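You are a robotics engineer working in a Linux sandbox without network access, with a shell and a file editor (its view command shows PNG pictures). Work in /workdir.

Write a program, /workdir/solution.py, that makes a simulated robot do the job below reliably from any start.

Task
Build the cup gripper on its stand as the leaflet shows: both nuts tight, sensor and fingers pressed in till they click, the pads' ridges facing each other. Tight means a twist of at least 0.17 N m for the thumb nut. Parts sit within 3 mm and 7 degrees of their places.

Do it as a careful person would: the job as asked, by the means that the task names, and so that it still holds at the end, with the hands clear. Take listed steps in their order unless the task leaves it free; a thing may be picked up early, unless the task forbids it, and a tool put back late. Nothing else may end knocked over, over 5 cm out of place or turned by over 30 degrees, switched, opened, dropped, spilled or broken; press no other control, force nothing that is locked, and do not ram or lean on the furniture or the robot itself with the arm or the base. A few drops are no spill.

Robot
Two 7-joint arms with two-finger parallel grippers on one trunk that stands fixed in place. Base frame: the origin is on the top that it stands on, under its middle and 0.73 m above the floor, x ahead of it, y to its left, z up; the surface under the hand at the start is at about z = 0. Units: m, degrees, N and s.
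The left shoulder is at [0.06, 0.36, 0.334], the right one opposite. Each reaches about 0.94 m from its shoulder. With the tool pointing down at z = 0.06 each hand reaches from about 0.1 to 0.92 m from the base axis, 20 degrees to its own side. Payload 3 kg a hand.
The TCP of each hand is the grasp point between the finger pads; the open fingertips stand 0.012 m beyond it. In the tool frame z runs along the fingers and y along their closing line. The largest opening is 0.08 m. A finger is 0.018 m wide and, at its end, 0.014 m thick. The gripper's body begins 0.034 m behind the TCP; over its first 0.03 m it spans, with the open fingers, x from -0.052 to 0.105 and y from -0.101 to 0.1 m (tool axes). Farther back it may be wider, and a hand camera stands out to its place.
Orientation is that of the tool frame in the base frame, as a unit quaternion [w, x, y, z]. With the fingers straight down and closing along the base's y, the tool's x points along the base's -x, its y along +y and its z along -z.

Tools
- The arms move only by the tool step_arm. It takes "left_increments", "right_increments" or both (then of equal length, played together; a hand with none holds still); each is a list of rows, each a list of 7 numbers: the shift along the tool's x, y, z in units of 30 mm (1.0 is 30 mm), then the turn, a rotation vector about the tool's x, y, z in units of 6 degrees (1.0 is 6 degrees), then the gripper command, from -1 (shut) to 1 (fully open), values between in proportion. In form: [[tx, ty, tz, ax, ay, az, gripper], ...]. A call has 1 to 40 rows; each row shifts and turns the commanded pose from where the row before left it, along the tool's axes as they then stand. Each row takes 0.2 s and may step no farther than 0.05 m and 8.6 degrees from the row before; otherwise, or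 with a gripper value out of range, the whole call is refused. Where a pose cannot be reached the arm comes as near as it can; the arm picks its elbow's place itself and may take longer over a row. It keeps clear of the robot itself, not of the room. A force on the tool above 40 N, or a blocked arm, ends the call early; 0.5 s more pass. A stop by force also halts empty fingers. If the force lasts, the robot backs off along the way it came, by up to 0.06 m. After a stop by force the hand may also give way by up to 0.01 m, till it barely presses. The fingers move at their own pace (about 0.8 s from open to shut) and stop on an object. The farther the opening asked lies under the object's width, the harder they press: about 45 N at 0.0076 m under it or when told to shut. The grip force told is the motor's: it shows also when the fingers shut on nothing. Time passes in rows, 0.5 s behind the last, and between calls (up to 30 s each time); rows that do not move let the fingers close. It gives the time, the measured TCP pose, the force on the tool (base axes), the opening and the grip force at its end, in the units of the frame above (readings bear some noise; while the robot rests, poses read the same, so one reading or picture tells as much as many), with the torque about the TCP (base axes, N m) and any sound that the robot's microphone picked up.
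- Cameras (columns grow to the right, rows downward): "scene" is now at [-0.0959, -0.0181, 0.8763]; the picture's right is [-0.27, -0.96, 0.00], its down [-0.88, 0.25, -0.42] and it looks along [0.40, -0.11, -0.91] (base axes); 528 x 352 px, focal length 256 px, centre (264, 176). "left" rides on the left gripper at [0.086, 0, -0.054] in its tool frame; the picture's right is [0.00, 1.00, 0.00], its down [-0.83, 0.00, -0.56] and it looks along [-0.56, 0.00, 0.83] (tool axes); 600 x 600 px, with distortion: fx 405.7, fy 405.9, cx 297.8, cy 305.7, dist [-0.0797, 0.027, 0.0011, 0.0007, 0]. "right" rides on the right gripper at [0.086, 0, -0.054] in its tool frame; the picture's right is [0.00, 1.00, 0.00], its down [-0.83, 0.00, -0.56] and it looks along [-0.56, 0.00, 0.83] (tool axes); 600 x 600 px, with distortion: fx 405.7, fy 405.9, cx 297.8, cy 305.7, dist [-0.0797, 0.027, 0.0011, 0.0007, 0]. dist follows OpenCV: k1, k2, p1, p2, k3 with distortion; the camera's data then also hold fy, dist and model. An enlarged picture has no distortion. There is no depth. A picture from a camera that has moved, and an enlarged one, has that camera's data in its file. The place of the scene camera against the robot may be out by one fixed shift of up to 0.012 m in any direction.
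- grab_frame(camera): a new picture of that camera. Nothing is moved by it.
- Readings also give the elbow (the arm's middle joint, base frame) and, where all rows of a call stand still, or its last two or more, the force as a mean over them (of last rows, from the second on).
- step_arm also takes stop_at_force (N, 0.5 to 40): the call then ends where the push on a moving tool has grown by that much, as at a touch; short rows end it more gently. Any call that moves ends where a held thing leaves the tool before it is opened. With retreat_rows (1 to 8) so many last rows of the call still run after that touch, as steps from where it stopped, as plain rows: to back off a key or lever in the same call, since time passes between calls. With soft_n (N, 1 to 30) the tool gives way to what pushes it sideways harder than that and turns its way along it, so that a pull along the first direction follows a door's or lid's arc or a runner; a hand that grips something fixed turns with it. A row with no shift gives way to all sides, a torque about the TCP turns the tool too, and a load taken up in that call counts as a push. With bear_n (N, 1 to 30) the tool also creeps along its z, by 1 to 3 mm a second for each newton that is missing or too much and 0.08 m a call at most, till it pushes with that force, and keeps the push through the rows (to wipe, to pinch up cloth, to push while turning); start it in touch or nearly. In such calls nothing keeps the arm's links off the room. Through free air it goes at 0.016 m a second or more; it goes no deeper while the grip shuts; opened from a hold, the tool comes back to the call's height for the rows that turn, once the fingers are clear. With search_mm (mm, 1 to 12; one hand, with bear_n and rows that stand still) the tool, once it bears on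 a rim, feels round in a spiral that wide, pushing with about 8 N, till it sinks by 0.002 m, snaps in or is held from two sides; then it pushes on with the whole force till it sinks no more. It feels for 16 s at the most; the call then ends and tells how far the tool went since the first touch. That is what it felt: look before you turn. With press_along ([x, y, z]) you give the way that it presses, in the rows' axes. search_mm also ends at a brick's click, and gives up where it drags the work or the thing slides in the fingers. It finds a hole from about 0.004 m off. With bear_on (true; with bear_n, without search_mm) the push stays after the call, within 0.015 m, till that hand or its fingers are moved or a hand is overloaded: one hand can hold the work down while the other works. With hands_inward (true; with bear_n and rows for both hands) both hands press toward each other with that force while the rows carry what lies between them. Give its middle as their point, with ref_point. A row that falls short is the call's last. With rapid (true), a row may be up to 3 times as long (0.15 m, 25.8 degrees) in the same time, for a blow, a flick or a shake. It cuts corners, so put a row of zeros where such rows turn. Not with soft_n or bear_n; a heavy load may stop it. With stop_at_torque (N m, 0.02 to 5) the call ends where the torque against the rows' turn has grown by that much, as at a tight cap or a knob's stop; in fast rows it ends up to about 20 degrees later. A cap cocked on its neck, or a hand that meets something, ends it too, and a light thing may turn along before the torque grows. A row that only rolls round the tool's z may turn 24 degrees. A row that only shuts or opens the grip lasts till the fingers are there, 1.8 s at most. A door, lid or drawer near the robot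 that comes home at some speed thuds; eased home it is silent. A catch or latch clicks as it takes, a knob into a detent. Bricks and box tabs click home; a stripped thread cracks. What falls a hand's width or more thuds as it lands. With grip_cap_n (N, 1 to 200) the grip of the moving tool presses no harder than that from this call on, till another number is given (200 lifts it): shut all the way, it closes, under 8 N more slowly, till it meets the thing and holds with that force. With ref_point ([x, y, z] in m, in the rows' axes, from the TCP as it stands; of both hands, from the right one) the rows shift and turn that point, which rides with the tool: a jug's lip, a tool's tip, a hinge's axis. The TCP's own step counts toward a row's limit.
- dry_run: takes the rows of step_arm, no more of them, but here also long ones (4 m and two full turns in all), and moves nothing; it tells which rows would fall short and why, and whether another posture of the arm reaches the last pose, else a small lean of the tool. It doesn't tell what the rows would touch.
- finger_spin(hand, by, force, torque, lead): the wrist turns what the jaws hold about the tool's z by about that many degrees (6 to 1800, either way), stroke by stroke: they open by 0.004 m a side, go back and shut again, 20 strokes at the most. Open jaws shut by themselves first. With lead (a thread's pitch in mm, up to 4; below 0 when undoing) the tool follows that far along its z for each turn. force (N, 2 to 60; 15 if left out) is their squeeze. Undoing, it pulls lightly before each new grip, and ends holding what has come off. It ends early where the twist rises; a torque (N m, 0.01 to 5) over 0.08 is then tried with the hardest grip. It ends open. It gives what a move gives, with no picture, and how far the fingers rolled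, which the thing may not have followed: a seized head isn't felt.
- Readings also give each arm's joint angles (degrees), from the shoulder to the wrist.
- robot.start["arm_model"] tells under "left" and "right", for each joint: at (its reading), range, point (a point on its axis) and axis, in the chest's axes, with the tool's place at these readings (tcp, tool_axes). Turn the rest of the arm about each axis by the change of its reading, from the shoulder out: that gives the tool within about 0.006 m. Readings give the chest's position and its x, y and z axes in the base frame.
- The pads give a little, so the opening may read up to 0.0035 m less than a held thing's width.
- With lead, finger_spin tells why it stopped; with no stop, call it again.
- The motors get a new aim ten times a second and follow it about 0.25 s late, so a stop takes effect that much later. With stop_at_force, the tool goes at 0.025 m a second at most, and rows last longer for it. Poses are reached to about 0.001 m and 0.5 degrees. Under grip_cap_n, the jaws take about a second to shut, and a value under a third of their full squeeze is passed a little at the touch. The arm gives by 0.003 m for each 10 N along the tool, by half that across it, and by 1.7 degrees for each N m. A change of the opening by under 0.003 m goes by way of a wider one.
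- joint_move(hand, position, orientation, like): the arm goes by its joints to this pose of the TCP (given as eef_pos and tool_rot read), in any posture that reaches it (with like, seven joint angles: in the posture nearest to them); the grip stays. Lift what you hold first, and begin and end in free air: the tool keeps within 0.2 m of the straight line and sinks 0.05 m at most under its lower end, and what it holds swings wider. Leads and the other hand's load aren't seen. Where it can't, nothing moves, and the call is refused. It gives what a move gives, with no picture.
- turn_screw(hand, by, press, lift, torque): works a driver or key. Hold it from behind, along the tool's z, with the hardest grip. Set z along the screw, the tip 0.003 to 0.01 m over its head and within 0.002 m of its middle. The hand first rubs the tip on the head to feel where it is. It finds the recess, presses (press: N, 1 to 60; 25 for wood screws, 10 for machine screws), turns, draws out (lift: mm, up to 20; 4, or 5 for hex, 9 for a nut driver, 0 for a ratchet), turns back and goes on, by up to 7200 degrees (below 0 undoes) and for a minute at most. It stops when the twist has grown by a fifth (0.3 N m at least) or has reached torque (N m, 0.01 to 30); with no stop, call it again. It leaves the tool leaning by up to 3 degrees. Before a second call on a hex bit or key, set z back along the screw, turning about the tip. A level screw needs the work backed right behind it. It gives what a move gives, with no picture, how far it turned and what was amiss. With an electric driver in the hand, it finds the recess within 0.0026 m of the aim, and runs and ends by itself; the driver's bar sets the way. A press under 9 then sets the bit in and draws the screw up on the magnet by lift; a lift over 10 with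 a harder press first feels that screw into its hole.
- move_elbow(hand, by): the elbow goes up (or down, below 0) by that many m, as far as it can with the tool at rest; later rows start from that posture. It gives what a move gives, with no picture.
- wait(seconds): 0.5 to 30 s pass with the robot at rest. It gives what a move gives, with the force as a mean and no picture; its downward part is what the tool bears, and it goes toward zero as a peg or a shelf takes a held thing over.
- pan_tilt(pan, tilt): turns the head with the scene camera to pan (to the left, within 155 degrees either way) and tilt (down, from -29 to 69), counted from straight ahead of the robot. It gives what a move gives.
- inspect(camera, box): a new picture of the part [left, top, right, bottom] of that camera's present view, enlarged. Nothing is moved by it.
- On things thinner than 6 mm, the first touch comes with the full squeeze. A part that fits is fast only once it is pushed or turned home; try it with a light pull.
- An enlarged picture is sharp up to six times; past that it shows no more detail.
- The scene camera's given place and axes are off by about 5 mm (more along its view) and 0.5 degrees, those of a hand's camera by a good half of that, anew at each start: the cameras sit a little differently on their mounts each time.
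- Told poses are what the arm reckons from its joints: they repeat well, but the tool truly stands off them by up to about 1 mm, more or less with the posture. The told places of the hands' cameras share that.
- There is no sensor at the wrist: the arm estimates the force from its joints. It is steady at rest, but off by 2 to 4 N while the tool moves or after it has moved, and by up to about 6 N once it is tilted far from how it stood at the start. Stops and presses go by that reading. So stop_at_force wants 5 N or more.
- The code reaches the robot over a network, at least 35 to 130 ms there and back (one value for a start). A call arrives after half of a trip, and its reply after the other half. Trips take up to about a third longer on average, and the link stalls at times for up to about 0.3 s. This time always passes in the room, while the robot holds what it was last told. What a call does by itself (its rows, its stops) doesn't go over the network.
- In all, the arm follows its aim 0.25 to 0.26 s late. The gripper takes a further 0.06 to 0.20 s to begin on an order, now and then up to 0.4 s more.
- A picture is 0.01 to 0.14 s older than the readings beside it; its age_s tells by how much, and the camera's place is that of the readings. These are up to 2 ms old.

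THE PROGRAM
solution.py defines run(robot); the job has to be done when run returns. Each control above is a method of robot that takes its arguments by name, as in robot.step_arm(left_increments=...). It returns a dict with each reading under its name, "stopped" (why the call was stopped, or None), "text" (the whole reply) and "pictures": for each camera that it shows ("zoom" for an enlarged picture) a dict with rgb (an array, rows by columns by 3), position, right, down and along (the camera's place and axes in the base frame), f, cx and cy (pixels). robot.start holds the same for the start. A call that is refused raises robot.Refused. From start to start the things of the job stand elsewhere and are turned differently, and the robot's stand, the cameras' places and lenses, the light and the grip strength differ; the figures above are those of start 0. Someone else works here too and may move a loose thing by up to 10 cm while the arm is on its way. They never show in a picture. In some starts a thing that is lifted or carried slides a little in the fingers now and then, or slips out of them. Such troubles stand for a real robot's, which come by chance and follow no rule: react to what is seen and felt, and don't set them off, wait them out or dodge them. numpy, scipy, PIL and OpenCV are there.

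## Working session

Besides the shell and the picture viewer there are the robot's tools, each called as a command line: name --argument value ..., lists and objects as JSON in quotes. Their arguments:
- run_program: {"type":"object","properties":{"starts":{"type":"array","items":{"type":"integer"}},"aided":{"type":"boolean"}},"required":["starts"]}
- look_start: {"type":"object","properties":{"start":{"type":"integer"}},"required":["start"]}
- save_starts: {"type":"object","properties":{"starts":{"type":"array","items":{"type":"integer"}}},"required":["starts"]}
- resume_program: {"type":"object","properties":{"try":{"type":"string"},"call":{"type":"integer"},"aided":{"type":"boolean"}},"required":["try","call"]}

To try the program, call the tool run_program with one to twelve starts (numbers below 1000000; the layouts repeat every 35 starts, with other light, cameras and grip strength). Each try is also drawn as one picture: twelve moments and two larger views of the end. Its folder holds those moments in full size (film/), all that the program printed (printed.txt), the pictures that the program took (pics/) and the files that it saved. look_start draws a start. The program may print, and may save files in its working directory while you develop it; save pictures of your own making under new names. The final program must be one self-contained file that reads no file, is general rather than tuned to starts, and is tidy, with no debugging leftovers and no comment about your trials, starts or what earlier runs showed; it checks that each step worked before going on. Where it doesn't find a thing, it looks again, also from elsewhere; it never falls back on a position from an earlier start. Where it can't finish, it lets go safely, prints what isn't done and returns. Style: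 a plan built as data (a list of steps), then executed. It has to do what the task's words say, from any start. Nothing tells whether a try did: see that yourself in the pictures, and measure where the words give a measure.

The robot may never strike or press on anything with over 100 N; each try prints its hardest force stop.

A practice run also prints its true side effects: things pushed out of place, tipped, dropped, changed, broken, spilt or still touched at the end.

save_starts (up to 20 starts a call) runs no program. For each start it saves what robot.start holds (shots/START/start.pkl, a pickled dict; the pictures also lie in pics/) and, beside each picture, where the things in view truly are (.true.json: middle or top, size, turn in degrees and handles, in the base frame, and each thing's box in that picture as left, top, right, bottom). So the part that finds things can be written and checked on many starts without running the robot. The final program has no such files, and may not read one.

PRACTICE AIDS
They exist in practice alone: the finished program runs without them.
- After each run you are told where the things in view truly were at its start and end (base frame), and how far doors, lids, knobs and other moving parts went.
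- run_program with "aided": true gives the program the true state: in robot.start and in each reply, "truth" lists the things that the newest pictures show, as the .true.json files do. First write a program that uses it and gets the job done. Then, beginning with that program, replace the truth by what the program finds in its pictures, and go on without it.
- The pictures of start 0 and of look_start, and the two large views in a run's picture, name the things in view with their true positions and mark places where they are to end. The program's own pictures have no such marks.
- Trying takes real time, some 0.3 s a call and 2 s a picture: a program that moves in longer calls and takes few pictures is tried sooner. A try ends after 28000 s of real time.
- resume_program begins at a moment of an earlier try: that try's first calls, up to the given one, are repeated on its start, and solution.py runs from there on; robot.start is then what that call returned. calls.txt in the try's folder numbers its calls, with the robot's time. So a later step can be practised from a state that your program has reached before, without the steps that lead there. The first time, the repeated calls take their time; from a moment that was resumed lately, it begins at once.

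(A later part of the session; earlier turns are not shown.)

```bash
cd /workdir; cat src/40* src/50* src/55*
```

```text
# -------------------------------------------------------------------- arms

POINTING_DOWN = np.diag([-1.0, 1.0, -1.0, 1.0])
FULL_OPENING = 80.0
FINGERTIP = 12.0
PAD = 18.0
RELEASE = 5.0
ROW_UNITS = (30, 30, 30, 6, 6, 6)
MOST_ROWS = 40
JOINT_MARGINS = (6, 6, 6, 3, 6, 6, 8)


class Setback(Exception):
    """Something did not go as planned. `stray` is a part that may no longer be where it was thought to be."""

    def __init__(self, text, stray=None):
        super().__init__(text)
        self.stray = stray


class NoWay(Setback):
    """A hand cannot get to a pose. It has not set out."""


def hand_pose(x, y, z, yaw, tilt=0.0):
    """The tool pointing down. Its camera looks along `yaw`, and more steeply with `tilt`."""
    return level(x, y, z, yaw) @ POINTING_DOWN @ twist((0, 0, 0, 0, tilt, 0))


@functools.lru_cache
def jaws(opening):
    """The fingers and the palm, in the tool's frame."""
    return Body([box(half_x, half_y, top, tip, y=side * (opening / 2 + half_y)) for side in (-1, 1)
                 for half_x, half_y, top, tip in ((9, 7.25, -6, FINGERTIP), (11, 10.5, -34, -6))]
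                + [box(21, 103, -100, -34)])


@functools.lru_cache
def whole_hand(opening):
    """The jaws with the box behind them, the camera and the wrist."""
    return Body(jaws(opening).solids + [box(17, 21, -80, -33, x=-37), box(44, 24, -100, -40, x=65),
                                        Prism(circle(75, corners=12), -300, -100)])


def backed(tool, distance):
    """The tool's pose, drawn back along its fingers."""
    return tool @ level(z=-distance)


def line(start, goal, stride=40.0):
    """Poses along a straight line, without the start."""
    step = offset(start, goal)
    count = int(np.ceil(max(norm(step[:3]) / stride, norm(step[3:]) / 7.5, 1e-6)))
    return [start @ twist(step * (i + 1) / count) for i in range(count)]


def camera_frame(picture):
    axes = np.c_[picture["right"], picture["down"], picture["along"]]
    return frame(1000 * np.asarray(picture["position"]), Rotation.from_matrix(axes).as_matrix())


class Chain:
    """The joints of one arm."""

    def __init__(self, model, chest):
        self.rest, self.range = np.array(model["at"]), np.array(model["range"])
        self.points = 1000 * (np.array(model["point"]) + chest)
        self.axes = unit(np.array(model["axis"]))
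        self.tool = frame(1000 * (np.array(model["tcp"]) + chest), np.array(model["tool_axes"]).T)
        self.base = self.points[0, :2]

    def forward(self, joints):
        """The tool's frame, and a point and the direction of each joint's axis."""
        turn, shift, points, axes = np.eye(3), np.zeros(3), [], []
        for point, axis, angle in zip(self.points, self.axes, joints - self.rest):
            points.append(turn @ point + shift)
            axes.append(turn @ axis)
            turn = turn @ rotation(axis * angle)
            shift = points[-1] - turn @ point
        return frame(shift, turn) @ self.tool, np.array(points), np.array(axes)

    def links(self, joints):
        """Roomy (body, pose) pairs round the upper arm, the forearm and the hand."""
        tool, points, _ = self.forward(joints)
        pairs = []
        for a, b, radius in ((points[1], points[3], 115), (points[3], points[5], 100), (points[5], points[6], 75)):
            link = Body([Prism(circle(radius, corners=8), -80, norm(b - a) + 80)])
            pairs.append((link, frame(a) @ aligning((0, 0, 1), b - a)))
        return pairs + [(whole_hand(FULL_OPENING), tool)]

    def bearing(self, pose):
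        x, y = pose[:2, 3] - self.base
        return np.degrees(np.arctan2(y, x))

    def solve(self, pose, near=None, swings=(0,)):
        """Joint angles for the pose: near the given ones, or else with the elbow as upright as can be. Or None."""
        if near is not None:
            return self.converge(pose, near, 0)
        sense = np.sign(self.axes[0, 2])
        bearing = self.bearing(pose)
        roll = -sense * wrap(np.degrees(np.arctan2(-pose[0, 1], pose[1, 1])) - bearing)
        for swing in swings:
            seed = [sense * bearing - 70 * swing, -40 if swing else 10, 50 * swing, 165 if swing else 135,
                    80 * swing, 60 if swing else 35, roll - 90 * swing]
            seed[6] = self.range[6].mean() + wrap(seed[6] - self.range[6].mean())
            joints = self.converge(pose, np.array(seed, float), 0 if swing else 6)
            if joints is not None:
                return joints
        return None

    def converge(self, pose, joints, upright_turns):
        low, high = (self.range + np.outer(JOINT_MARGINS, (1, -1))).T
        joints = np.clip(joints, low, high)
        for turn in range(30):
            tool, points, axes = self.forward(joints)
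            error = np.r_[(pose[:3, 3] - tool[:3, 3]) / 300, cv2.Rodrigues(pose[:3, :3] @ tool[:3, :3].T)[0][:, 0]]
            if turn >= upright_turns and norm(error) < 1e-3:
                return joints
            jacobian = np.r_[np.cross(axes, tool[:3, 3] - points).T / 300, axes.T]
            wish = np.eye(7)[2] * -0.5 * np.radians(joints[2]) * (turn < upright_turns)
            for _ in range(2):
                inverse = jacobian.T @ inv(jacobian @ jacobian.T + 1e-3 * np.eye(6))
                step = np.degrees(inverse @ error + wish - inverse @ jacobian @ wish)
                stuck = ((joints <= low) & (step < 0)) | ((joints >= high) & (step > 0))
                if not stuck.any():
                    break
                jacobian = jacobian * ~stuck
            joints = np.clip(joints + step * min(1.0, 20 / max(abs(step).max(), 1e-6)), low, high)
        return None


class Arm:
    """One arm with its gripper and camera. `aim` is the pose that it was last told to take.

    Each arm is a little off in its own way, so each keeps the pose at which it has found the `stand`.
    `shunned` holds the poses that it has lately failed to take."""

    def __init__(self, robot, name):
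        self.robot, self.name = robot, name
        self.chain = Chain(robot.start["arm_model"][name], np.array(robot.start["chest position"]))
        self.side = 1 if name == "left" else -1
        self.lens, self.clicked = robot.start["pictures"][name], False
        self.read(robot.start)
        self.aim, self.opening, self.load, self.still = self.pose, FULL_OPENING, None, True
        self.stand, self.shunned = None, []
        self.mount = inv(self.pose) @ camera_frame(self.lens)
        self.parking = level(*self.chain.base, 0, 60 * self.side) @ hand_pose(420, 0, 380, 0)

    def read(self, reply):
        w, x, y, z = reply[self.name + "_tool_rot"]
        self.pose = frame(1000 * np.array(reply[self.name + "_eef_pos"]), Rotation.from_quat([x, y, z, w]).as_matrix())
        self.width = 1000 * reply[self.name + "_width"]
        self.joints = np.array(reply[self.name + "_joint angles"])
        self.force, self.torque = np.array(reply[self.name + "_contact_force"]), np.array(reply[self.name + "_ft_torque"])
        self.clicked |= any(sound in str(reply.get("heard")) for sound in ("snap", "click"))
        self.text = reply["text"]  # dev
        self.reply = reply  # dev
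        return reply

    def call(self, control, **arguments):
        try:
            reply = getattr(self.robot, control)(**arguments)
        except self.robot.Refused as refusal:
            raise Setback(f"the robot refused: {refusal}") from refusal
        self.still = control == "wait"
        return self.read(reply)

    def rows(self, poses):
        grip = float(np.clip(2 * self.opening / FULL_OPENING - 1, -1, 1))
        steps = [offset(a, b) / ROW_UNITS for a, b in zip([self.aim] + poses, poses)]
        return {self.name + "_increments": [[*step.tolist(), grip] for step in steps]}

    def play(self, poses, **options):
        """Steps through the poses, one row each. Tells whether it got to the last one.

        Rows only add up, so `aim` is drawn toward where the hand arrives in free air, lest it drift."""
        for first in range(0, len(poses), MOST_ROWS):
            some = poses[first:first + MOST_ROWS]
            stopped = self.call("step_arm", **self.rows(some), **options)["stopped"]
            error = offset(some[-1], self.pose)
            if stopped or norm(error[:3]) > 12 or norm(error[3:]) > 5:
                trace("   stop", self.name, (stopped or self.text[:200])[:110], error)  # dev
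                self.aim = self.pose
                return False
            moved, self.aim = norm(some[-1][:3, 3] - self.aim[:3, 3]), some[-1]
            trace("   # err", self.name, round(moved), self.pose[:3, 3] - self.aim[:3, 3], self.force)  # dev
            if moved > 5 and norm(self.force) < 4.5:
                self.aim = frame(0.4 * (self.pose[:3, 3] - self.aim[:3, 3])) @ self.aim
        return True

    def bear_down(self, force, **options):
        """Presses straight down with that force, and eases off."""
        self.call("step_arm", **self.rows([self.aim] * 8), bear_n=force, press_along=(-self.aim[2, :3]).tolist(), **options)
        trace("   bore", force, self.pose[:3, 3] - self.aim[:3, 3], self.force, self.text.split("time:")[0][:300])  # dev
        self.aim = self.pose

    def move(self, *goals, stride=40.0, **options):
        poses = [self.aim]
        for goal in goals:
            poses += line(poses[-1], goal, stride)
        return self.play(poses[1:], **options)

    def follow(self, path):
        """Moves along closely spaced poses in rows of full length."""
        kept = [self.aim]
        for pose, after in zip(path, path[1:]):
            if len(line(kept[-1], after)) > 1:
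                kept.append(pose)
        return self.move(*kept[1:], path[-1])

    def can_follow(self, path):
        """Whether the robot finds that it can take the path without touching itself."""
        some = [path[int(i)] for i in np.linspace(0, len(path) - 1, min(len(path), MOST_ROWS))]
        try:
            text = self.robot.dry_run(**self.rows(some))["text"]
        except self.robot.Refused:
            trace("   refused", sys.exc_info()[1])  # dev
            return False
        if "every row is in reach" not in text: trace("   dry", text[:400])  # dev
        return "every row is in reach" in text

    def settle(self, goal):
        """Goes to a pose nearby, and takes out some of the miss if friction leaves a large one."""
        if not self.move(goal, stride=10, stop_at_force=12):
            return False
        trace("   miss", self.pose[:3, 3] - goal[:3, 3])  # dev
        return abs(self.pose[2, 3] - goal[2, 3]) < 2 and (gap(self.pose, goal) < 0.6 or self.move(goal))

    def back_off(self):
        """Draws the open fingers back from what is between them, slowly at first."""
        self.move(backed(self.aim, 15), stride=4)
        self.move(backed(self.aim, 50), stride=20)

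    def roll(self, centre, angle):
        """Moves the hand's axis onto that of `centre`, and rolls it to that angle from it."""
        now = yaw_of(inv(centre) @ self.aim)
        angles = np.linspace(now, angle, 1 + int(np.ceil(abs(angle - now) / 23)))
        return self.play([centre @ level(yaw=each) for each in angles])

    def feels_twist(self, torque):
        """Turns what is between the jaws clockwise a little. Tells whether it took that twist."""
        stopped = self.call("finger_spin", hand=self.name, by=50, force=60, torque=torque, lead=THREAD_PITCH)["stopped"]
        self.aim, self.opening = self.pose, self.width
        trace("  spin", stopped, self.reply.get("fingers rolled"))  # dev
        return "rose to the torque" in str(stopped)

    def set_opening(self, opening, **options):
        self.opening = float(np.clip(opening, 0, FULL_OPENING))
        return self.play([self.aim], **options)

    def jump(self, pose):
        """Goes through free air by the joints. Tells whether it got there."""
        joints = self.chain.solve(pose)
        if joints is None:
            return False
        x, y, z, w = Rotation.from_matrix(pose[:3, :3]).as_quat().tolist()
        try:
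            self.call("joint_move", hand=self.name, position=(pose[:3, 3] / 1000).tolist(),
                      orientation=[w, x, y, z], like=joints.tolist())
        except Setback:
            return False
        arrived = norm(offset(pose, self.pose)) < 4
        self.aim = pose if arrived else self.pose
        return arrived

    def straighten(self):
        """Raises the elbow again, which sags aside on long ways. The tool stays where it is."""
        for _ in range(3):
            if abs(self.joints[2]) > 30:
                self.call("move_elbow", hand=self.name, by=0.3)
        if abs(self.joints[2]) > 60 and self.aim[2, 3] > 300 and not self.load:
            self.jump(self.aim)
        trace("   # joints", self.name, self.joints)  # dev

    def vantage(self, point, turn, tilt, distance):
        """The tool's pose from which the camera looks at the point, turned that far from the arm's own bearing."""
        tool = hand_pose(0, 0, 0, self.chain.bearing(frame(point)) + turn, tilt)
        return frame(point - apply(tool @ self.mount, (0, 0, distance))) @ tool

    def picture(self, corners):
        """An enlarged picture of that part of the hand camera's view, taken at rest."""
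        if not self.still:
            self.call("wait", seconds=0.5)
        reply = self.robot.inspect(camera=self.name, box=[int(round(corner)) for corner in corners])
        return View(reply["pictures"]["zoom"], self.pose @ self.mount)

    def look(self, points, margin=6.0):
        """An enlarged picture that holds the points."""
        local = apply(inv(self.pose @ self.mount), points)
        flat = local[:, :2] / np.maximum(local[:, 2:], 20)
        squared = np.minimum(np.sum(flat ** 2, axis=1, keepdims=True), 1.5)
        bent = flat * (1 + self.lens["dist"][0] * squared + self.lens["dist"][1] * squared ** 2)
        pixels = self.lens["f"] * bent + (self.lens["cx"], self.lens["cy"])
        size = self.lens["rgb"].shape[0]
        low, high = np.clip(pixels.min(axis=0), 0, size), np.clip(pixels.max(axis=0), 0, size)
        half = np.clip((high - low).max() / 2 + margin * self.lens["f"] / max(local[:, 2].mean(), 20), 50, size / 2)
        middle = np.clip((low + high) / 2, half, size - half)
        return self.picture(np.r_[middle - half, middle + half])

    def still_holds(self):
        return bool(self.load) and self.opening == 0 and self.width > self.load.grip.width - 5

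    def screens(self):
        """What of the hand and its load may hide things from its camera."""
        return [(jaws(round(self.width)), self.pose)] + ([self.load.seen_from(self.pose).solid] if self.load else [])
# ------------------------------------------------------------ keeping clear

PLENTY = 12.0
MARGINS = dict(leaflet=5.0, notebook=3.0)
LOOSE_MARGIN = 1.5
ROBOT_MARGIN = 6.0
CELL = 20.0
WALL = 810.0


class Obstacles:
    """Points to keep clear of, each with the margin that it wants."""

    def __init__(self, arm, loose, fixed):
        clouds = [(thing.cloud, MARGINS.get(thing.kind, LOOSE_MARGIN)) for thing in loose]
        clouds += [(thing.cloud, 0.0) for thing in fixed] + [(TRUNK[arm.name].cloud, ROBOT_MARGIN)]
        self.points = np.vstack([points for points, _ in clouds])
        self.margins = np.concatenate([np.full(len(points), margin) for points, margin in clouds])
        self.tree = cKDTree(self.points)
        cells = np.round(self.points / CELL)
        _, firsts, self.cell_of = np.unique(cells @ (1e6, 1e3, 1), return_index=True, return_inverse=True)
        self.cells = cells[firsts] * CELL

    def room(self, *solids):
        """How far the (body, pose) pairs stay beyond all margins, up to PLENTY."""
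        least, reach = PLENTY, PLENTY + ROBOT_MARGIN + CELL
        for body, pose in solids:
            back = inv(pose)
            cells = apply(back, self.cells)
            close = (abs(cells - body.middle) > body.high - body.middle + reach) @ np.ones(3) == 0
            close[close] = body.distance(cells[close]) < reach
            if close.any():
                some = np.flatnonzero(close[self.cell_of])
                least = min(least, (body.distance(apply(back, self.points[some])) - self.margins[some]).min())
        return least

    def hand_room(self, tool, opening, load=None):
        """The room round the hand and the thing in it; below zero too where the hand would touch the table or the wall."""
        hand = whole_hand(round(opening))
        corners = apply(tool, hand.corners)
        if corners[:, 2].min() < 1.5 or corners[:, 0].max() > WALL:
            return -1.0
        return self.room((hand, tool), *([load.seen_from(tool).solid] if load else []))

    def forearm_room(self, points):
        """The room round the arm from its elbow to its wrist, given the points of its joints."""
        return self.tree.query(np.linspace(points[3], points[5], 8))[0].min() - 62
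# --------------------------------------------------------------- the table

LIKELY = 0.22
SURE = 0.42
EXAMINED = 2.0
SOCKETS = [level(x, 0, 12) for x in (-62, 62)]
RUNS = collections.defaultdict(int, slide=7, finger=7, pad=7)


def overlap(a, b):
    """Whether two things would stand in each other."""
    if norm(a.middle - b.middle) > a.shape.radius + b.shape.radius or abs(a.bottom - b.bottom) > RAISED:
        return False
    small, large = sorted((a, b), key=lambda thing: thing.shape.radius)
    if not (is_flat(a.pose) and is_flat(b.pose)):
        return np.mean(large.shape.distance(apply(inv(large.pose), small.cloud)) < 0.5) > 0.25
    points = np.float32(small.cloud[::5, :2])
    outlines = [cv2.convexHull(np.float32(apply(large.pose, solid.corners)[:, :2])) for solid in large.shape.solids]
    return np.mean([any(cv2.pointPolygonTest(outline, point, True) > -1 for outline in outlines) for point in points]) > 0.25


@dataclass(eq=False)
class Built(Thing):
    """A part on the stand: where it was seen and where it belongs, both in the stand's frame."""
    seat: np.ndarray = field(default_factory=level)


def is_seated(kind, seat, pose):
    run = np.clip(offset(seat, pose)[0], -RUNS[kind], RUNS[kind])
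    return near(seat @ level(run), pose, 2.5, 5)


class Table:
    """What is known of the things on the table. `expected` counts the loose things of each kind that must be there.

    The slides run freely along the rail, and with them the parts that they carry: RUNS tells how far."""

    def __init__(self, steps):
        self.steps = {step.kind: step for step in steps}
        self.expected = collections.Counter({step.kind: len(step.seats) for step in steps}, holder=1, notebook=1)
        self.loose, self.leaflet, self.stand = [], None, None
        self.built = [Built("stand", level())]

    @property
    def assembly(self):
        return [thing.seen_from(self.stand) for thing in self.built]

    @property
    def firm(self):
        """The stand with those parts on it that cannot run, in the stand's frame."""
        return Group([thing.solid for thing in self.built if not RUNS[thing.kind]])

    def of_kind(self, kind):
        return sorted((thing for thing in self.loose if thing.kind == kind), key=lambda thing: -thing.score)

    def all_found(self, kind):
        return sum(thing.score > SURE for thing in self.of_kind(kind)) >= self.expected[kind]

    def open_seats(self, step):
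        return [seat for seat in step.seats
                if not any(thing.kind == step.kind and gap(thing.seat, seat) < 5 for thing in self.built)]

    def berths(self, kind):
        """The places other than the table that are made for a part of that kind."""
        step = self.steps[kind]
        sockets = [holder.pose @ socket for holder in self.of_kind("holder") for socket in SOCKETS if kind == "finger"]
        return sockets + [self.stand @ seat for seat in self.open_seats(step) + (step.via.seats if step.via else [])]

    def can_rest(self, part):
        """Whether a part could lie so: on the table or on something else, and in nothing."""
        def distances(thing):
            return thing.shape.distance(apply(inv(thing.pose), part.cloud))

        borne = part.bottom < RAISED or any(distances(thing).min() < 4 for thing in self.loose + self.assembly)
        return (borne and np.mean(distances(self.leaflet) < 0) < 0.05
                and not any(overlap(part, thing) for thing in self.loose if thing.score > SURE))

    def add_built(self, kind, seat, pose):
        """Counts a part as built, given the pose in the stand's frame at which it was seen."""
        x, y, _, _, _, yaw = offset(seat, pose)
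        self.built.append(Built(kind, seat @ level(x, y, 0, yaw), seat=seat))
        self.expected[kind] -= 1
        self.note_run(self.built[-1], pose)

    def note_run(self, part, pose):
        """Where a part that can run was seen along the rail, there its slide is, with all that it carries."""
        for thing in self.built:
            if RUNS[part.kind] and RUNS[thing.kind] and gap(thing.seat, part.seat) < 5:
                thing.pose[0, 3] = pose[0, 3]

    def obstacles(self, arm, but=(), more=()):
        return Obstacles(arm, [thing for thing in self.loose if thing not in but] + [self.leaflet],
                         self.assembly + list(more))

    def screens(self, arm):
        """What is sure to be there and may hide things from the arm's camera."""
        return arm.screens() + [thing.solid for thing in self.assembly + [self.leaflet]] + [(TRUNK[arm.name], np.eye(4))]

    def known(self, arm):
        """The screens, and the loose things that were seen well."""
        return self.screens(arm) + [thing.solid for thing in self.loose if thing.score > SURE]

    def take_in(self, view, screens, kinds=None):
        """Brings the loose things up to date from a picture."""
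        kinds = kinds or set(+self.expected)
        found = [thing for kind in sorted(kinds - {"finger"}) for thing in detect(view, kind, screens)]
        found = without_rivals(view, [thing for thing in found if thing.score > LIKELY])
        found += [pin_down(view, "finger", holder.pose @ socket, screens, 2, (0,))
                  for holder in found if holder.kind == "holder" for socket in SOCKETS]
        self.merge(found, [thing for thing in self.loose if not is_gone(view, thing, screens)])
        if "sensor" in kinds and not self.all_found("sensor"):
            supports = [thing for thing in self.loose if thing.shape.radius > 25] + self.assembly[:1]
            self.merge(detect_perched_sensor(view, supports, screens), self.loose)

    def merge(self, found, known):
        """Keeps the best of what was just found and what was known, and no doubtful things beyond those expected."""
        self.loose = []
        for thing in sorted(found + known, key=lambda thing: weight(thing) * (1.4 if thing in found else 1), reverse=True):
            if thing.score > LIKELY and not any(overlap(thing, other) for other in self.loose):
                self.loose.append(thing)
        self.loose = [thing for thing in self.loose if thing.score > SURE or not self.all_found(thing.kind)]
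```

```bash
cd /workdir; cat src/60* src/70*
```

```text
# ---------------------------------------------------------------- planning

STAND_OFF = 70.0
REACH = 860.0
ALL_ROUND = tuple(range(0, 360, 15))
ACROSS = (90, 270)
TILTS = ((0, 12, 24, -12), (36, 45, -22), (50, 56))
SKEWS = ((0,), (-15, 15), (-30, 30))
TIERS = [(tilts, skews) for skews in SKEWS for tilts in TILTS]
WOBBLE = collections.defaultdict(lambda: 20, sensor=4, finger=2)
TRAVEL_HEIGHTS = (90, 150, 220, 280, 340)
PLACES = np.array(list(itertools.product(range(200, 561, 30), range(-390, 391, 30))), float)
HUBS = np.array(list(itertools.product((300, 420), (-220, 0, 220), (260,))), float)


@dataclass(frozen=True)
class Grip:
    """The part's width between the jaws, the fingertips' height on it, and the hand's yaws and place on it."""
    width: float
    tips: float
    yaws: tuple = (0, 180)
    at: tuple = (0, 0)
    for_fitting: bool = True

    def tool(self, part, yaw, tilt):
        """The hand on the part, clear of the table; None where the jaws would get no hold."""
        closing = part.pose[:3, :3] @ rotation((0, 0, yaw))[:, 1]
        if abs(closing[2]) > 0.35:
            return None
        reach = PAD / 2 * (np.cos(np.radians(tilt)) + abs(np.sin(np.radians(tilt))))
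        height = min(self.tips + reach, part.shape.high[2] - 4) if is_tipped(part.pose) else self.tips + reach
        pad = apply(part.pose, (*self.at, height))
        tool = backed(hand_pose(*pad, np.degrees(np.arctan2(-closing[0], closing[1])), tilt), FINGERTIP - PAD / 2)
        rise = max(2 - lowest(whole_hand(FULL_OPENING), tool), 0)
        bite = [pad + (0, 0, rise - reach + depth) + way * self.width * closing for depth in (5, 10) for way in (-0.45, 0.45)]
        return lifted(tool, rise) if part.shape.distance(apply(inv(part.pose), bite)).min() < 1 else None


GRIPS = dict(
    disc=[Grip(58, 2.5, ALL_ROUND)],
    ring=[Grip(58, 2.5, ALL_ROUND)],
    motor=[Grip(58, 20, ALL_ROUND), Grip(58, 8, ALL_ROUND, for_fitting=False)],
    rail=[Grip(52, 4)] + [Grip(52, 4, at=(x, 0), for_fitting=False) for x in (-25, 25, -50, 50)],
    pinion=[Grip(16, 5, ALL_ROUND)],
    slide=[Grip(38, 12.5), Grip(38, 5, for_fitting=False), Grip(24, 5, ACROSS, (0, 5), for_fitting=False)],
    stop=[Grip(20, 12.5, at=(x, 0)) for x in (-2.5, 2.5)]
    + [Grip(20, 5, for_fitting=False), Grip(12, 5, ACROSS, for_fitting=False)],
    cover=[Grip(52, 2), Grip(64, 2, ACROSS, for_fitting=False)],
    nut=[Grip(22, 5, ALL_ROUND)],
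    sensor=[Grip(14, 14, ALL_ROUND), Grip(14, 21, ALL_ROUND)],
    finger=[Grip(22, 36), Grip(8, 36, ACROSS)],
    pad=[Grip(31, 12), Grip(24, 12, ACROSS, (3, 0), for_fitting=False)],
)


@dataclass(eq=False)
class Load(Thing):
    """A part in the jaws, with its pose in the tool's frame. `bias` is what a fit of it is off by when it has not slid."""
    grip: Grip = None
    tipped: bool = False
    bias: np.ndarray = field(default_factory=level)


@dataclass(eq=False)
class Grasp:
    """One way to take a part: with which arm, where the tool goes, and how far the jaws are open on the way.

    Jaws that come at a skew turn the part as they shut."""
    arm: Arm
    part: Thing
    grip: Grip
    yaw: float
    skew: float
    tilt: float
    tool: np.ndarray
    cost: float
    opening: float = FULL_OPENING

    def load(self, tool):
        """The part in the tool's frame, once the jaws have shut on it there and set it square."""
        pose = inv(tool) @ self.part.pose
        pivot = apply(pose, (*self.grip.at, self.grip.tips))
        turn = aligning(pose[:3, :3] @ rotation((0, 0, self.yaw))[:, 1], (0, 1, 0))
        pose = frame(pivot * (1, 0, 1)) @ turn @ frame(-pivot) @ pose
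        return Load(self.part.kind, pose, grip=self.grip, tipped=is_tipped(self.part.pose))

    def works(self, obstacles):
        """Whether the arm gets there and away again. If so, settles the opening and adds what is awkward to the cost."""
        width = (self.grip.width + PAD * abs(np.sin(np.radians(self.skew)))) / np.cos(np.radians(self.skew))
        own = apply(inv(self.tool), self.part.cloud)
        for slack in (14, 8, 5):
            self.opening = min(width + slack, FULL_OPENING)
            room = min(obstacles.hand_room(backed(self.tool, way), self.opening) for way in (0, 20, 45, STAND_OFF))
            if room > 1.5:
                break
        if room <= 0 or self.opening < width + 4 or whole_hand(round(self.opening)).holds(own).any():
            return False
        path, load = way_out(self.tool, self.part), self.load(self.tool)
        self.cost += strain(self.arm, obstacles, self.tool, path[-1]) + 2 * (14 - slack) + 40 / (1 + room)
        return self.cost < np.inf and all(obstacles.hand_room(pose, self.grip.width, load) > -1 for pose in path[1:])


def grasps(arms, part, tilts, skews):
    """The grasps that suit the part as it lies, whatever stands round it."""
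    for grip, tilt, skew in itertools.product(GRIPS[part.kind], tilts, skews):
        for yaw in grip.yaws if skew == 0 or grip.yaws is not ALL_ROUND else ():
            tool = grip.tool(part, yaw + skew, tilt)
            incline = np.degrees(np.arcsin(min(abs(part.pose[2, :3] @ rotation((0, 0, yaw))[:, 1]), 1)))
            cost = abs(tilt) + abs(skew) + 3 * incline + norm(grip.at) / 3
            yield from (Grasp(arm, part, grip, yaw, skew, tilt, tool, cost) for arm in arms
                        if tool is not None and norm(tool[:2, 3] - arm.chain.base) < REACH)


def strain(arm, obstacles, *poses):
    """How awkward a run of tool poses is for the arm with its elbow up; infinite where it is out of reach."""
    if any(near(pose, other, 15, 10) for pose in poses for other in arm.shunned):
        return np.inf
    joints, worst = None, 0.0
    for pose in poses:
        joints = arm.chain.solve(pose, joints)
        if joints is None or abs(joints[2]) > 25:
            return np.inf
        points = arm.chain.forward(joints)[1]
        room = obstacles.forearm_room(points)
        if room < 0:
            return np.inf
        spare = np.minimum(joints - arm.chain.range[:, 0], arm.chain.range[:, 1] - joints)
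        crowding = max(260 - norm(points[5, :2] - arm.chain.base * (1, -1)), 90 - room, 0)
        worst = max(worst, np.sum(np.maximum(20 - spare, 0)) + max(50 - joints[3], 0) + abs(joints[2]) / 2 + crowding / 2)
    return worst


def way_out(tool, part):
    """The poses by which a part is lifted off the table, or out of what it sits in."""
    rise = 34 if part.bottom > RAISED else 6
    return [lifted(backed(tool, distance), rise) for distance in (0, 12, 30, STAND_OFF)]


@dataclass(eq=False)
class Fitting:
    """How a held part goes on the stand: its seat in the stand's frame, and how far above it the jaws let go."""
    seat: np.ndarray
    drop: float
    cost: float


def best_fitting(arm, load, step, table, obstacles):
    """The easiest way to bring a part, as it is held, to one of the step's open seats; or None."""
    turns, found = np.array(step.turns), []
    if load.grip.yaws is ALL_ROUND and LOOKS[load.kind].period < 90:
        turns = turns - yaw_of(inv(load.pose) @ level(yaw=90)) + 90
    for seat, turn in itertools.product(table.open_seats(step) if load.grip.for_fitting else (), turns):
        tool = table.stand @ seat @ level(yaw=turn) @ inv(load.pose)
        lean = np.degrees(np.arccos(min(-tool[2, 2], 1)))
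        for drop in np.arange(0, step.drop + 0.1, 1.0) if lean <= step.lean else ():
            if all(obstacles.hand_room(backed(lifted(tool, drop), way), load.grip.width + slack) > 0.4
                   for way, slack in ((0, -1), (0, RELEASE), (15, RELEASE), (45, RELEASE))):
                rolled = [tool @ level(yaw=roll) for roll in step.rolls]
                cost = strain(arm, obstacles, lifted(tool, step.entry + 40), tool, *rolled)
                found.append(Fitting(seat @ level(yaw=turn), drop, cost + lean + 2 * drop))
                break
    return min((fitting for fitting in found if fitting.cost < np.inf), key=lambda fitting: fitting.cost, default=None)


def setting(load):
    """How to set the load on the table as nearly upright as can be: the tool's pose, and the part once it is at rest.

    Where the hand cannot lean far enough, the part is left to rock over the last few degrees by itself."""
    erect, wobble = np.degrees(np.arctan2(load.pose[0, 2], -load.pose[2, 2])), WOBBLE[load.kind]
    for turn in sorted((0, 90, -90, 180), key=lambda turn: (abs(turn), abs(wrap(erect + turn)))):
        tilt, ways = wrap(erect + turn), []
        for spare in np.linspace(0, wobble, 6):
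            tool = hand_pose(0, 0, 0, 0, tilt - spare * np.sign(tilt))
            height = -lowest(load.shape, tool @ load.pose)
            fall = max(2 - lowest(whole_hand(FULL_OPENING), tool) - height, 0)
            if fall < 1 + wobble / 3:
                ways.append((spare + 3 * fall, lifted(tool, height + fall)))
        if ways:
            tool, rest = min(ways, key=lambda way: way[0])[1], hand_pose(0, 0, 0, 0, tilt) @ load.pose
            up = rest[2, :3] * (abs(rest[2, :3]) > 0.1)
            rest = aligning(rest[:3, :3] @ up, (0, 0, 1)) @ rest
            shifts = [frame(apply(pose, load.shape.middle) * (-1, -1, 0)) for pose in (tool @ load.pose, rest)]
            return shifts[0] @ tool, Thing(load.kind, lifted(shifts[1] @ rest, -lowest(load.shape, rest)), 0.6)
    return None


def sweep(chain, first, last, start, goal):
    """Tool poses from start to goal along the path that the joints take from their first angles to their last."""
    shares = np.linspace(0, 1, 2 + int(abs(last - first).max() / 2.5))
    poses = [chain.forward(first + share * (last - first))[0] for share in shares]
    before, after = offset(poses[0], start), offset(poses[-1], goal)
    poses = [pose @ twist(before + share * (after - before)) for pose, share in zip(poses, shares)]
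    return [lifted(pose, start[2, 3] + share * (goal[2, 3] - start[2, 3]) - pose[2, 3])
            for pose, share in zip(poses, shares)]


def risings(pose):
    """The pose itself and poses above it: back along the fingers, and straight up too if the hand leans far."""
    rises = [height - pose[2, 3] for height in TRAVEL_HEIGHTS if height > pose[2, 3] + 10]
    return ([pose] + [backed(pose, rise / max(-pose[2, 2], 0.5)) for rise in rises]
            + [lifted(pose, rise) for rise in rises if pose[2, 2] > -0.8])


def forearm_passes(chain, joints, path, obstacles):
    """Whether the forearm keeps well clear along the path, or at least as clear as it is at the path's ends."""
    rooms = []
    for pose in path[:-1:3] + path[-1:]:
        solved = chain.solve(pose, joints)
        joints = joints if solved is None else solved
        rooms.append(obstacles.forearm_room(chain.forward(joints)[1]))
    return min(rooms) > min(rooms[0], rooms[-1], 50) - 10


def leg(chain, start, joints, goal, obstacles, room):
    """Closely spaced poses that lead the tool to the goal, as low as `room` allows; or None."""
    ups = [(up, first) for up in risings(start) for first in [chain.solve(up, joints)] if first is not None]
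    overs = [(over, last) for over in risings(goal) for last in [chain.solve(over)] if last is not None]
    tight = [(end, min(room(end), 2) - 1) for end in (start, goal)]

    def clear(pose):
        return room(pose) >= min(PLENTY - 2, *(least + norm(pose[:3, 3] - end[:3, 3]) / 20 if gap(pose, end) > 5 else least
                                               for end, least in tight))

    for (up, first), (over, last) in sorted(itertools.product(ups, overs), key=lambda pair: pair[0][0][2, 3] + pair[1][0][2, 3]):
        path = line(start, up, 20) + sweep(chain, first, last, up, over) + line(over, goal, 20)
        if all(clear(pose) for pose in path[len(path) // 2::3] + path) and forearm_passes(chain, joints, path, obstacles):
            return path
    return None


def routes(arm, goal, obstacles, opening):
    """Ways for the hand to the goal: the direct one, then those on which it turns at a place with more room."""
    def room(pose):
        return obstacles.hand_room(pose, opening, arm.load)

    hubs = sorted(HUBS, key=lambda hub: norm(hub - arm.aim[:3, 3]) + norm(hub - goal[:3, 3]))
    for stations in [[goal]] + [[frame(hub, arm.aim[:3, :3]), frame(hub, goal[:3, :3]), goal] for hub in hubs]:
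        path, joints = [arm.aim], arm.joints
        for station in stations:
            poses = (station is goal or room(station) > 5) and leg(arm.chain, path[-1], joints, station, obstacles, room)
            if not poses:
                break
            path, joints = path + poses, arm.chain.solve(station)
        else:
            yield path[1:]
# ----------------------------------------------------- getting about, looking

WHOLE = (0, 0, 600, 600)
QUARTERS = [(x, y, x + 340, y + 340) for y in (0, 200) for x in (0, 260)]
HALVES = [(0, 90, 350, 440), (250, 90, 600, 440)]
LOOKOUTS = [((310, 110, 400, 0, 34), QUARTERS), ((400, 120, 380, 0, 12), HALVES),
            ((430, 420, 380, 0, 12), HALVES), ((350, 430, 400, 0, 34), QUARTERS)]
MORE_LOOKOUTS = [((300, 100, 300, -90, 20), QUARTERS), ((480, 180, 320, -70, 20), QUARTERS),
                 ((520, 380, 320, 0, 20), QUARTERS), ((360, 440, 300, 60, 20), QUARTERS)]
CALIBRATION = [(-170, 0, 20), (-85, 15, -20), (0, 30, -50), (0, 0, -10), (85, 0, 10)]


class Surveyor:
    """Moves the hands about, one at a time, and keeps the knowledge of the table up to date.

    `blanks` holds the lines of sight along which a kind of part was sought in vain."""

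    def __init__(self, robot, steps):
        self.robot, self.table = robot, Table(steps)
        self.arms, self.active = [Arm(robot, name) for name in ("left", "right")], None
        self.blanks = collections.defaultdict(list)

    def travel(self, arm, goal, opening=None, onward=None):
        """Takes the hand to the goal, if it can also go straight on from there to the `onward` pose."""
        if self.active not in (None, arm):
            self.park()
        onward = goal if onward is None else onward
        ways = itertools.islice(routes(arm, goal, self.table.obstacles(arm), max(arm.width, opening or 0)), 4)
        path = next((way for way in ways if arm.can_follow(way + line(goal, onward))), None)
        if path is None:
            arm.shunned.append(onward)
            raise NoWay(f"the {arm.name} hand has no way there")
        self.active, arm.opening = arm, opening or arm.opening
        if not arm.follow(path):
            raise Setback(f"the {arm.name} hand was stopped on its way")
        arm.straighten()

    def park(self):
        if self.active:
            self.travel(self.active, self.active.parking)
            self.active = None

    def look_round(self, arm, corners=WHOLE):
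        view, screens = arm.picture(corners), self.table.screens(arm)
        self.table.take_in(view, screens)
        show("round", view, self.table.loose + [self.table.leaflet], arm.screens())  # dev
        view.cache.clear()
        return view

    def sweep(self, arm, lookouts):
        """Looks over the arm's side of the table. Gives the pictures, each with what hid things in it."""
        views = []
        for (x, y, z, yaw, tilt), tiles in lookouts:
            with contextlib.suppress(Setback):
                self.travel(arm, hand_pose(x, y * arm.side, z, yaw * arm.side, tilt), FULL_OPENING)
                views += [(self.look_round(arm, tile), arm.screens()) for tile in tiles]
        return views

    def circle_round(self, point):
        """Brings a hand's camera to one side of the point after another, and yields its arm each time."""
        arms = sorted(self.arms, key=lambda arm: norm(point[:2] - arm.chain.base) - 150 * (arm is self.active))
        for tilt, arm, turn in itertools.product((0, 25), arms, (-30, -150, 85, 30, -90)):
            pose, obstacles = arm.vantage(point, turn, tilt, 290), self.table.obstacles(arm)
            if obstacles.hand_room(pose, FULL_OPENING) > 5 and strain(arm, obstacles, pose) < 60:
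                with contextlib.suppress(NoWay):
                    self.travel(arm, pose, FULL_OPENING)
                    yield arm

    def examine(self, kind, sight):
        """Looks at a line of sight from three sides. Gives the part there or None, and what else may be the part."""
        table, views, leads = self.table, [], []
        for arm in itertools.islice(self.circle_round(0.8 * sight[0] + 0.2 * sight[1]), 3):
            views.append((arm.look(sight, SHAPES[kind].radius + 15), table.known(arm)))
            leads += suspects(arm.picture(WHOLE), kind, table.known(arm))
        if len(views) < 2:
            return None, leads
        part = locate(views, kind, sight, table.berths(kind))
        trace("  located", listing([part]), part.pose[2], len(views), sight.ravel(), len(leads))  # dev
        for view, screens in views: show("locate", view, [part], screens)  # dev
        if part.score < LIKELY or not table.can_rest(part):
            return None, leads
        centred = norm(np.linspace(*sight, 30) - part.middle, axis=1).min() < 30
        if part.score < (SURE if centred else 0.6):
            return None, leads + [(3, plumb_line(part))]
        return Thing(kind, part.pose, EXAMINED), leads

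    def follow_up(self, kind, leads):
        """Examines one lead after another, the best-attested first. Gives the part, or None."""
        def promise(sight):
            return (sum(worth for worth, other in leads if cross(sight, other))
                    * 0.3 ** sum(cross(sight, blank) for blank in self.blanks[kind]))

        for _ in range(5):
            if not leads:
                break
            sight = max((sight for _, sight in leads), key=promise)
            part, more = self.examine(kind, sight)
            if part:
                return part
            self.blanks[kind].append(sight)
            leads = [lead for lead in leads + more if not cross(lead[1], sight)]
        return None

    def track_down(self, stray):
        """Looks for a part at and round the place where it was last. Gives it as it lies now, or None."""
        self.blanks[stray.kind].clear()
        return self.follow_up(stray.kind, [(1, plumb_line(stray))])

    def search_table(self, kinds, lookouts):
        """Looks over the table again for parts that are missing, also for any that do not lie flat on it."""
        table, leads = self.table, collections.defaultdict(list)

        def missing():
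            return [kind for kind in kinds if not table.all_found(kind)]

        for arm in sorted(self.arms, key=lambda arm: arm is not self.active):
            for view, screens in self.sweep(arm, lookouts) if missing() else ():
                for kind in missing():
                    leads[kind] += suspects(view, kind, screens + table.known(arm))
        for kind in missing():
            part = self.follow_up(kind, leads[kind])
            table.merge([part] if part else [], table.loose)

    def overlook(self):
        """Finds the leaflet, the stand and the notebook roughly, with the head's camera."""
        table = self.table
        screens = [(TRUNK["left"], np.eye(4))] + [link for arm in self.arms for link in arm.chain.links(arm.joints)]
        for pan in (0, -20, 20):
            self.robot.pan_tilt(pan=pan, tilt=65)
            self.robot.wait(seconds=0.5)
            picture = self.robot.grab_frame(camera="scene")["pictures"]["scene"]
            whole = View(picture, camera_frame(picture))
            table.leaflet, stands = detect_leaflet(whole, screens), []
            for middle in np.array([(350, 0, 0), (560, 400, 0), (560, -400, 0)]):
                half = 250 * whole.scale(middle) * whole.size / whole.size[0]
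                pixel = np.clip(whole.project(middle), half, whole.size - half)
                corners = [int(round(corner)) for corner in (*(pixel - half), *(pixel + half))]
                picture = self.robot.inspect(camera="scene", box=corners)["pictures"]["zoom"]
                view = View(picture, camera_frame(picture))
                stands += detect(view, "stand", screens + [table.leaflet.solid])
                table.take_in(view, screens + [table.leaflet.solid], {"notebook"})
            stands = [stand for stand in stands if stand.score > 0.3]
            if stands and table.leaflet.score > 0.35:
                table.stand = upright(max(stands, key=lambda stand: stand.score).pose)
                return
        raise Setback("the stand and the leaflet are not to be seen")

    def sight_stand(self, arm, reach):
        """The stand's pose as the hand's camera shows it, and the weights of its six freedoms."""
        shape, screens = SHAPES["stand"], arm.screens()
        view = arm.look(apply(self.table.stand, shape.corners), reach)
        poses = [self.table.stand @ level(yaw=yaw) for yaw in np.arange(-4, 4.1, 1.0)]
        guesses = [fit([(view, screens)], shape, pose, (9, 9, 6, 1, 1, 3), (4, 3, 2, 1.5, 1, 0.7, 0.5, 0.35, 0.35))
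                   for _, pose in search(view, shape, poses, FLAT, reach, 1.5, screens, 3)]
        pose = max(guesses, key=lambda guess: edge_score(view, shape, guess, screens), default=None)
        if pose is None or edge_score(view, shape, pose, screens) < 0.35:
            raise Setback("the stand does not show in the hand's camera")
        show("stand", view, [Thing("stand", pose)], screens)  # dev
        rows = 0.3 * edge_equations(view, shape, pose, screens, 0.35)[0]
        doubt = inv(rows.T @ rows) + np.diag([0.25, 0.25, 0.25, 0.07, 0.07, 0.07]) ** 2
        return pose, np.linalg.cholesky(inv(doubt)).T

    def calibrate(self, arm):
        """Finds where the camera sits on the hand, from pictures of the stand taken from all round."""
        table, sightings = self.table, []
        for turn, tilt, back in CALIBRATION:
            spot = level(*table.stand[:2, 3], 0, arm.chain.bearing(table.stand) + turn)
            with contextlib.suppress(Setback):
                self.travel(arm, spot @ hand_pose(-back, 0, 190, 0, tilt), FULL_OPENING)
                pose, weights = self.sight_stand(arm, 16 if sightings else 36)
                camera, table.stand = arm.pose @ arm.mount, upright(pose)
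                sightings.append((camera, inv(camera) @ pose, weights))
        if len(sightings) < 3:
            raise Setback(f"the {arm.name} camera could not be calibrated")

        def misses(values):
            stand, change = table.stand @ twist(values[6:]), twist(values[:6])
            return np.concatenate([weights @ offset(stand, camera @ change @ seen) for camera, seen, weights in sightings]
                                  + [values / (4, 4, 4, 0.4, 0.4, 0.4, 20, 20, 0.6, 0.05, 0.05, 9)])

        values = least_squares(misses, np.zeros(12), loss="soft_l1", f_scale=2).x
        trace("cal", arm.name, len(sightings), values, round(np.sum(misses(values) ** 2), 1))  # dev
        arm.mount, table.stand = arm.mount @ twist(values[:6]), upright(table.stand @ twist(values[6:]))
        arm.stand = table.stand

    def survey(self):
        """Clears the head's view, calibrates both hand cameras, and finds what is on the table."""
        table = self.table
        for arm in self.arms:
            arm.move(lifted(arm.aim, max(0, arm.parking[2, 3] - arm.aim[2, 3])))
        for arm in self.arms * 2:
            if gap(arm.pose, arm.parking) > 20:
                arm.jump(arm.parking)
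        if any(gap(arm.pose, arm.parking) > 20 for arm in self.arms):
            raise Setback("the arms could not be moved aside")
        self.overlook()
        views, from_head = [], table.stand
        for arm in self.arms:
            self.calibrate(arm)
            if not views:
                shift = frame(table.stand[:3, 3] - from_head[:3, 3])
                table.leaflet, table.loose = table.leaflet.seen_from(shift), [t.seen_from(shift) for t in table.loose]
            views += self.sweep(arm, LOOKOUTS)
        before = table.leaflet.pose  # dev
        table.leaflet.pose = fit(views, *table.leaflet.solid, (10, 1, 10, 0, 2, 0), (12, 8, 5, 3, 2, 2))
        trace("leaflet", table.leaflet.pose[:2, 3], offset(before, table.leaflet.pose))  # dev
        trace("found", listing(table.loose))  # dev
        self.search_table([kind for kind in table.steps if len(table.of_kind(kind)) < table.expected[kind]], MORE_LOOKOUTS)
        trace("missing", [kind for kind in table.steps if not table.all_found(kind)])  # dev
```

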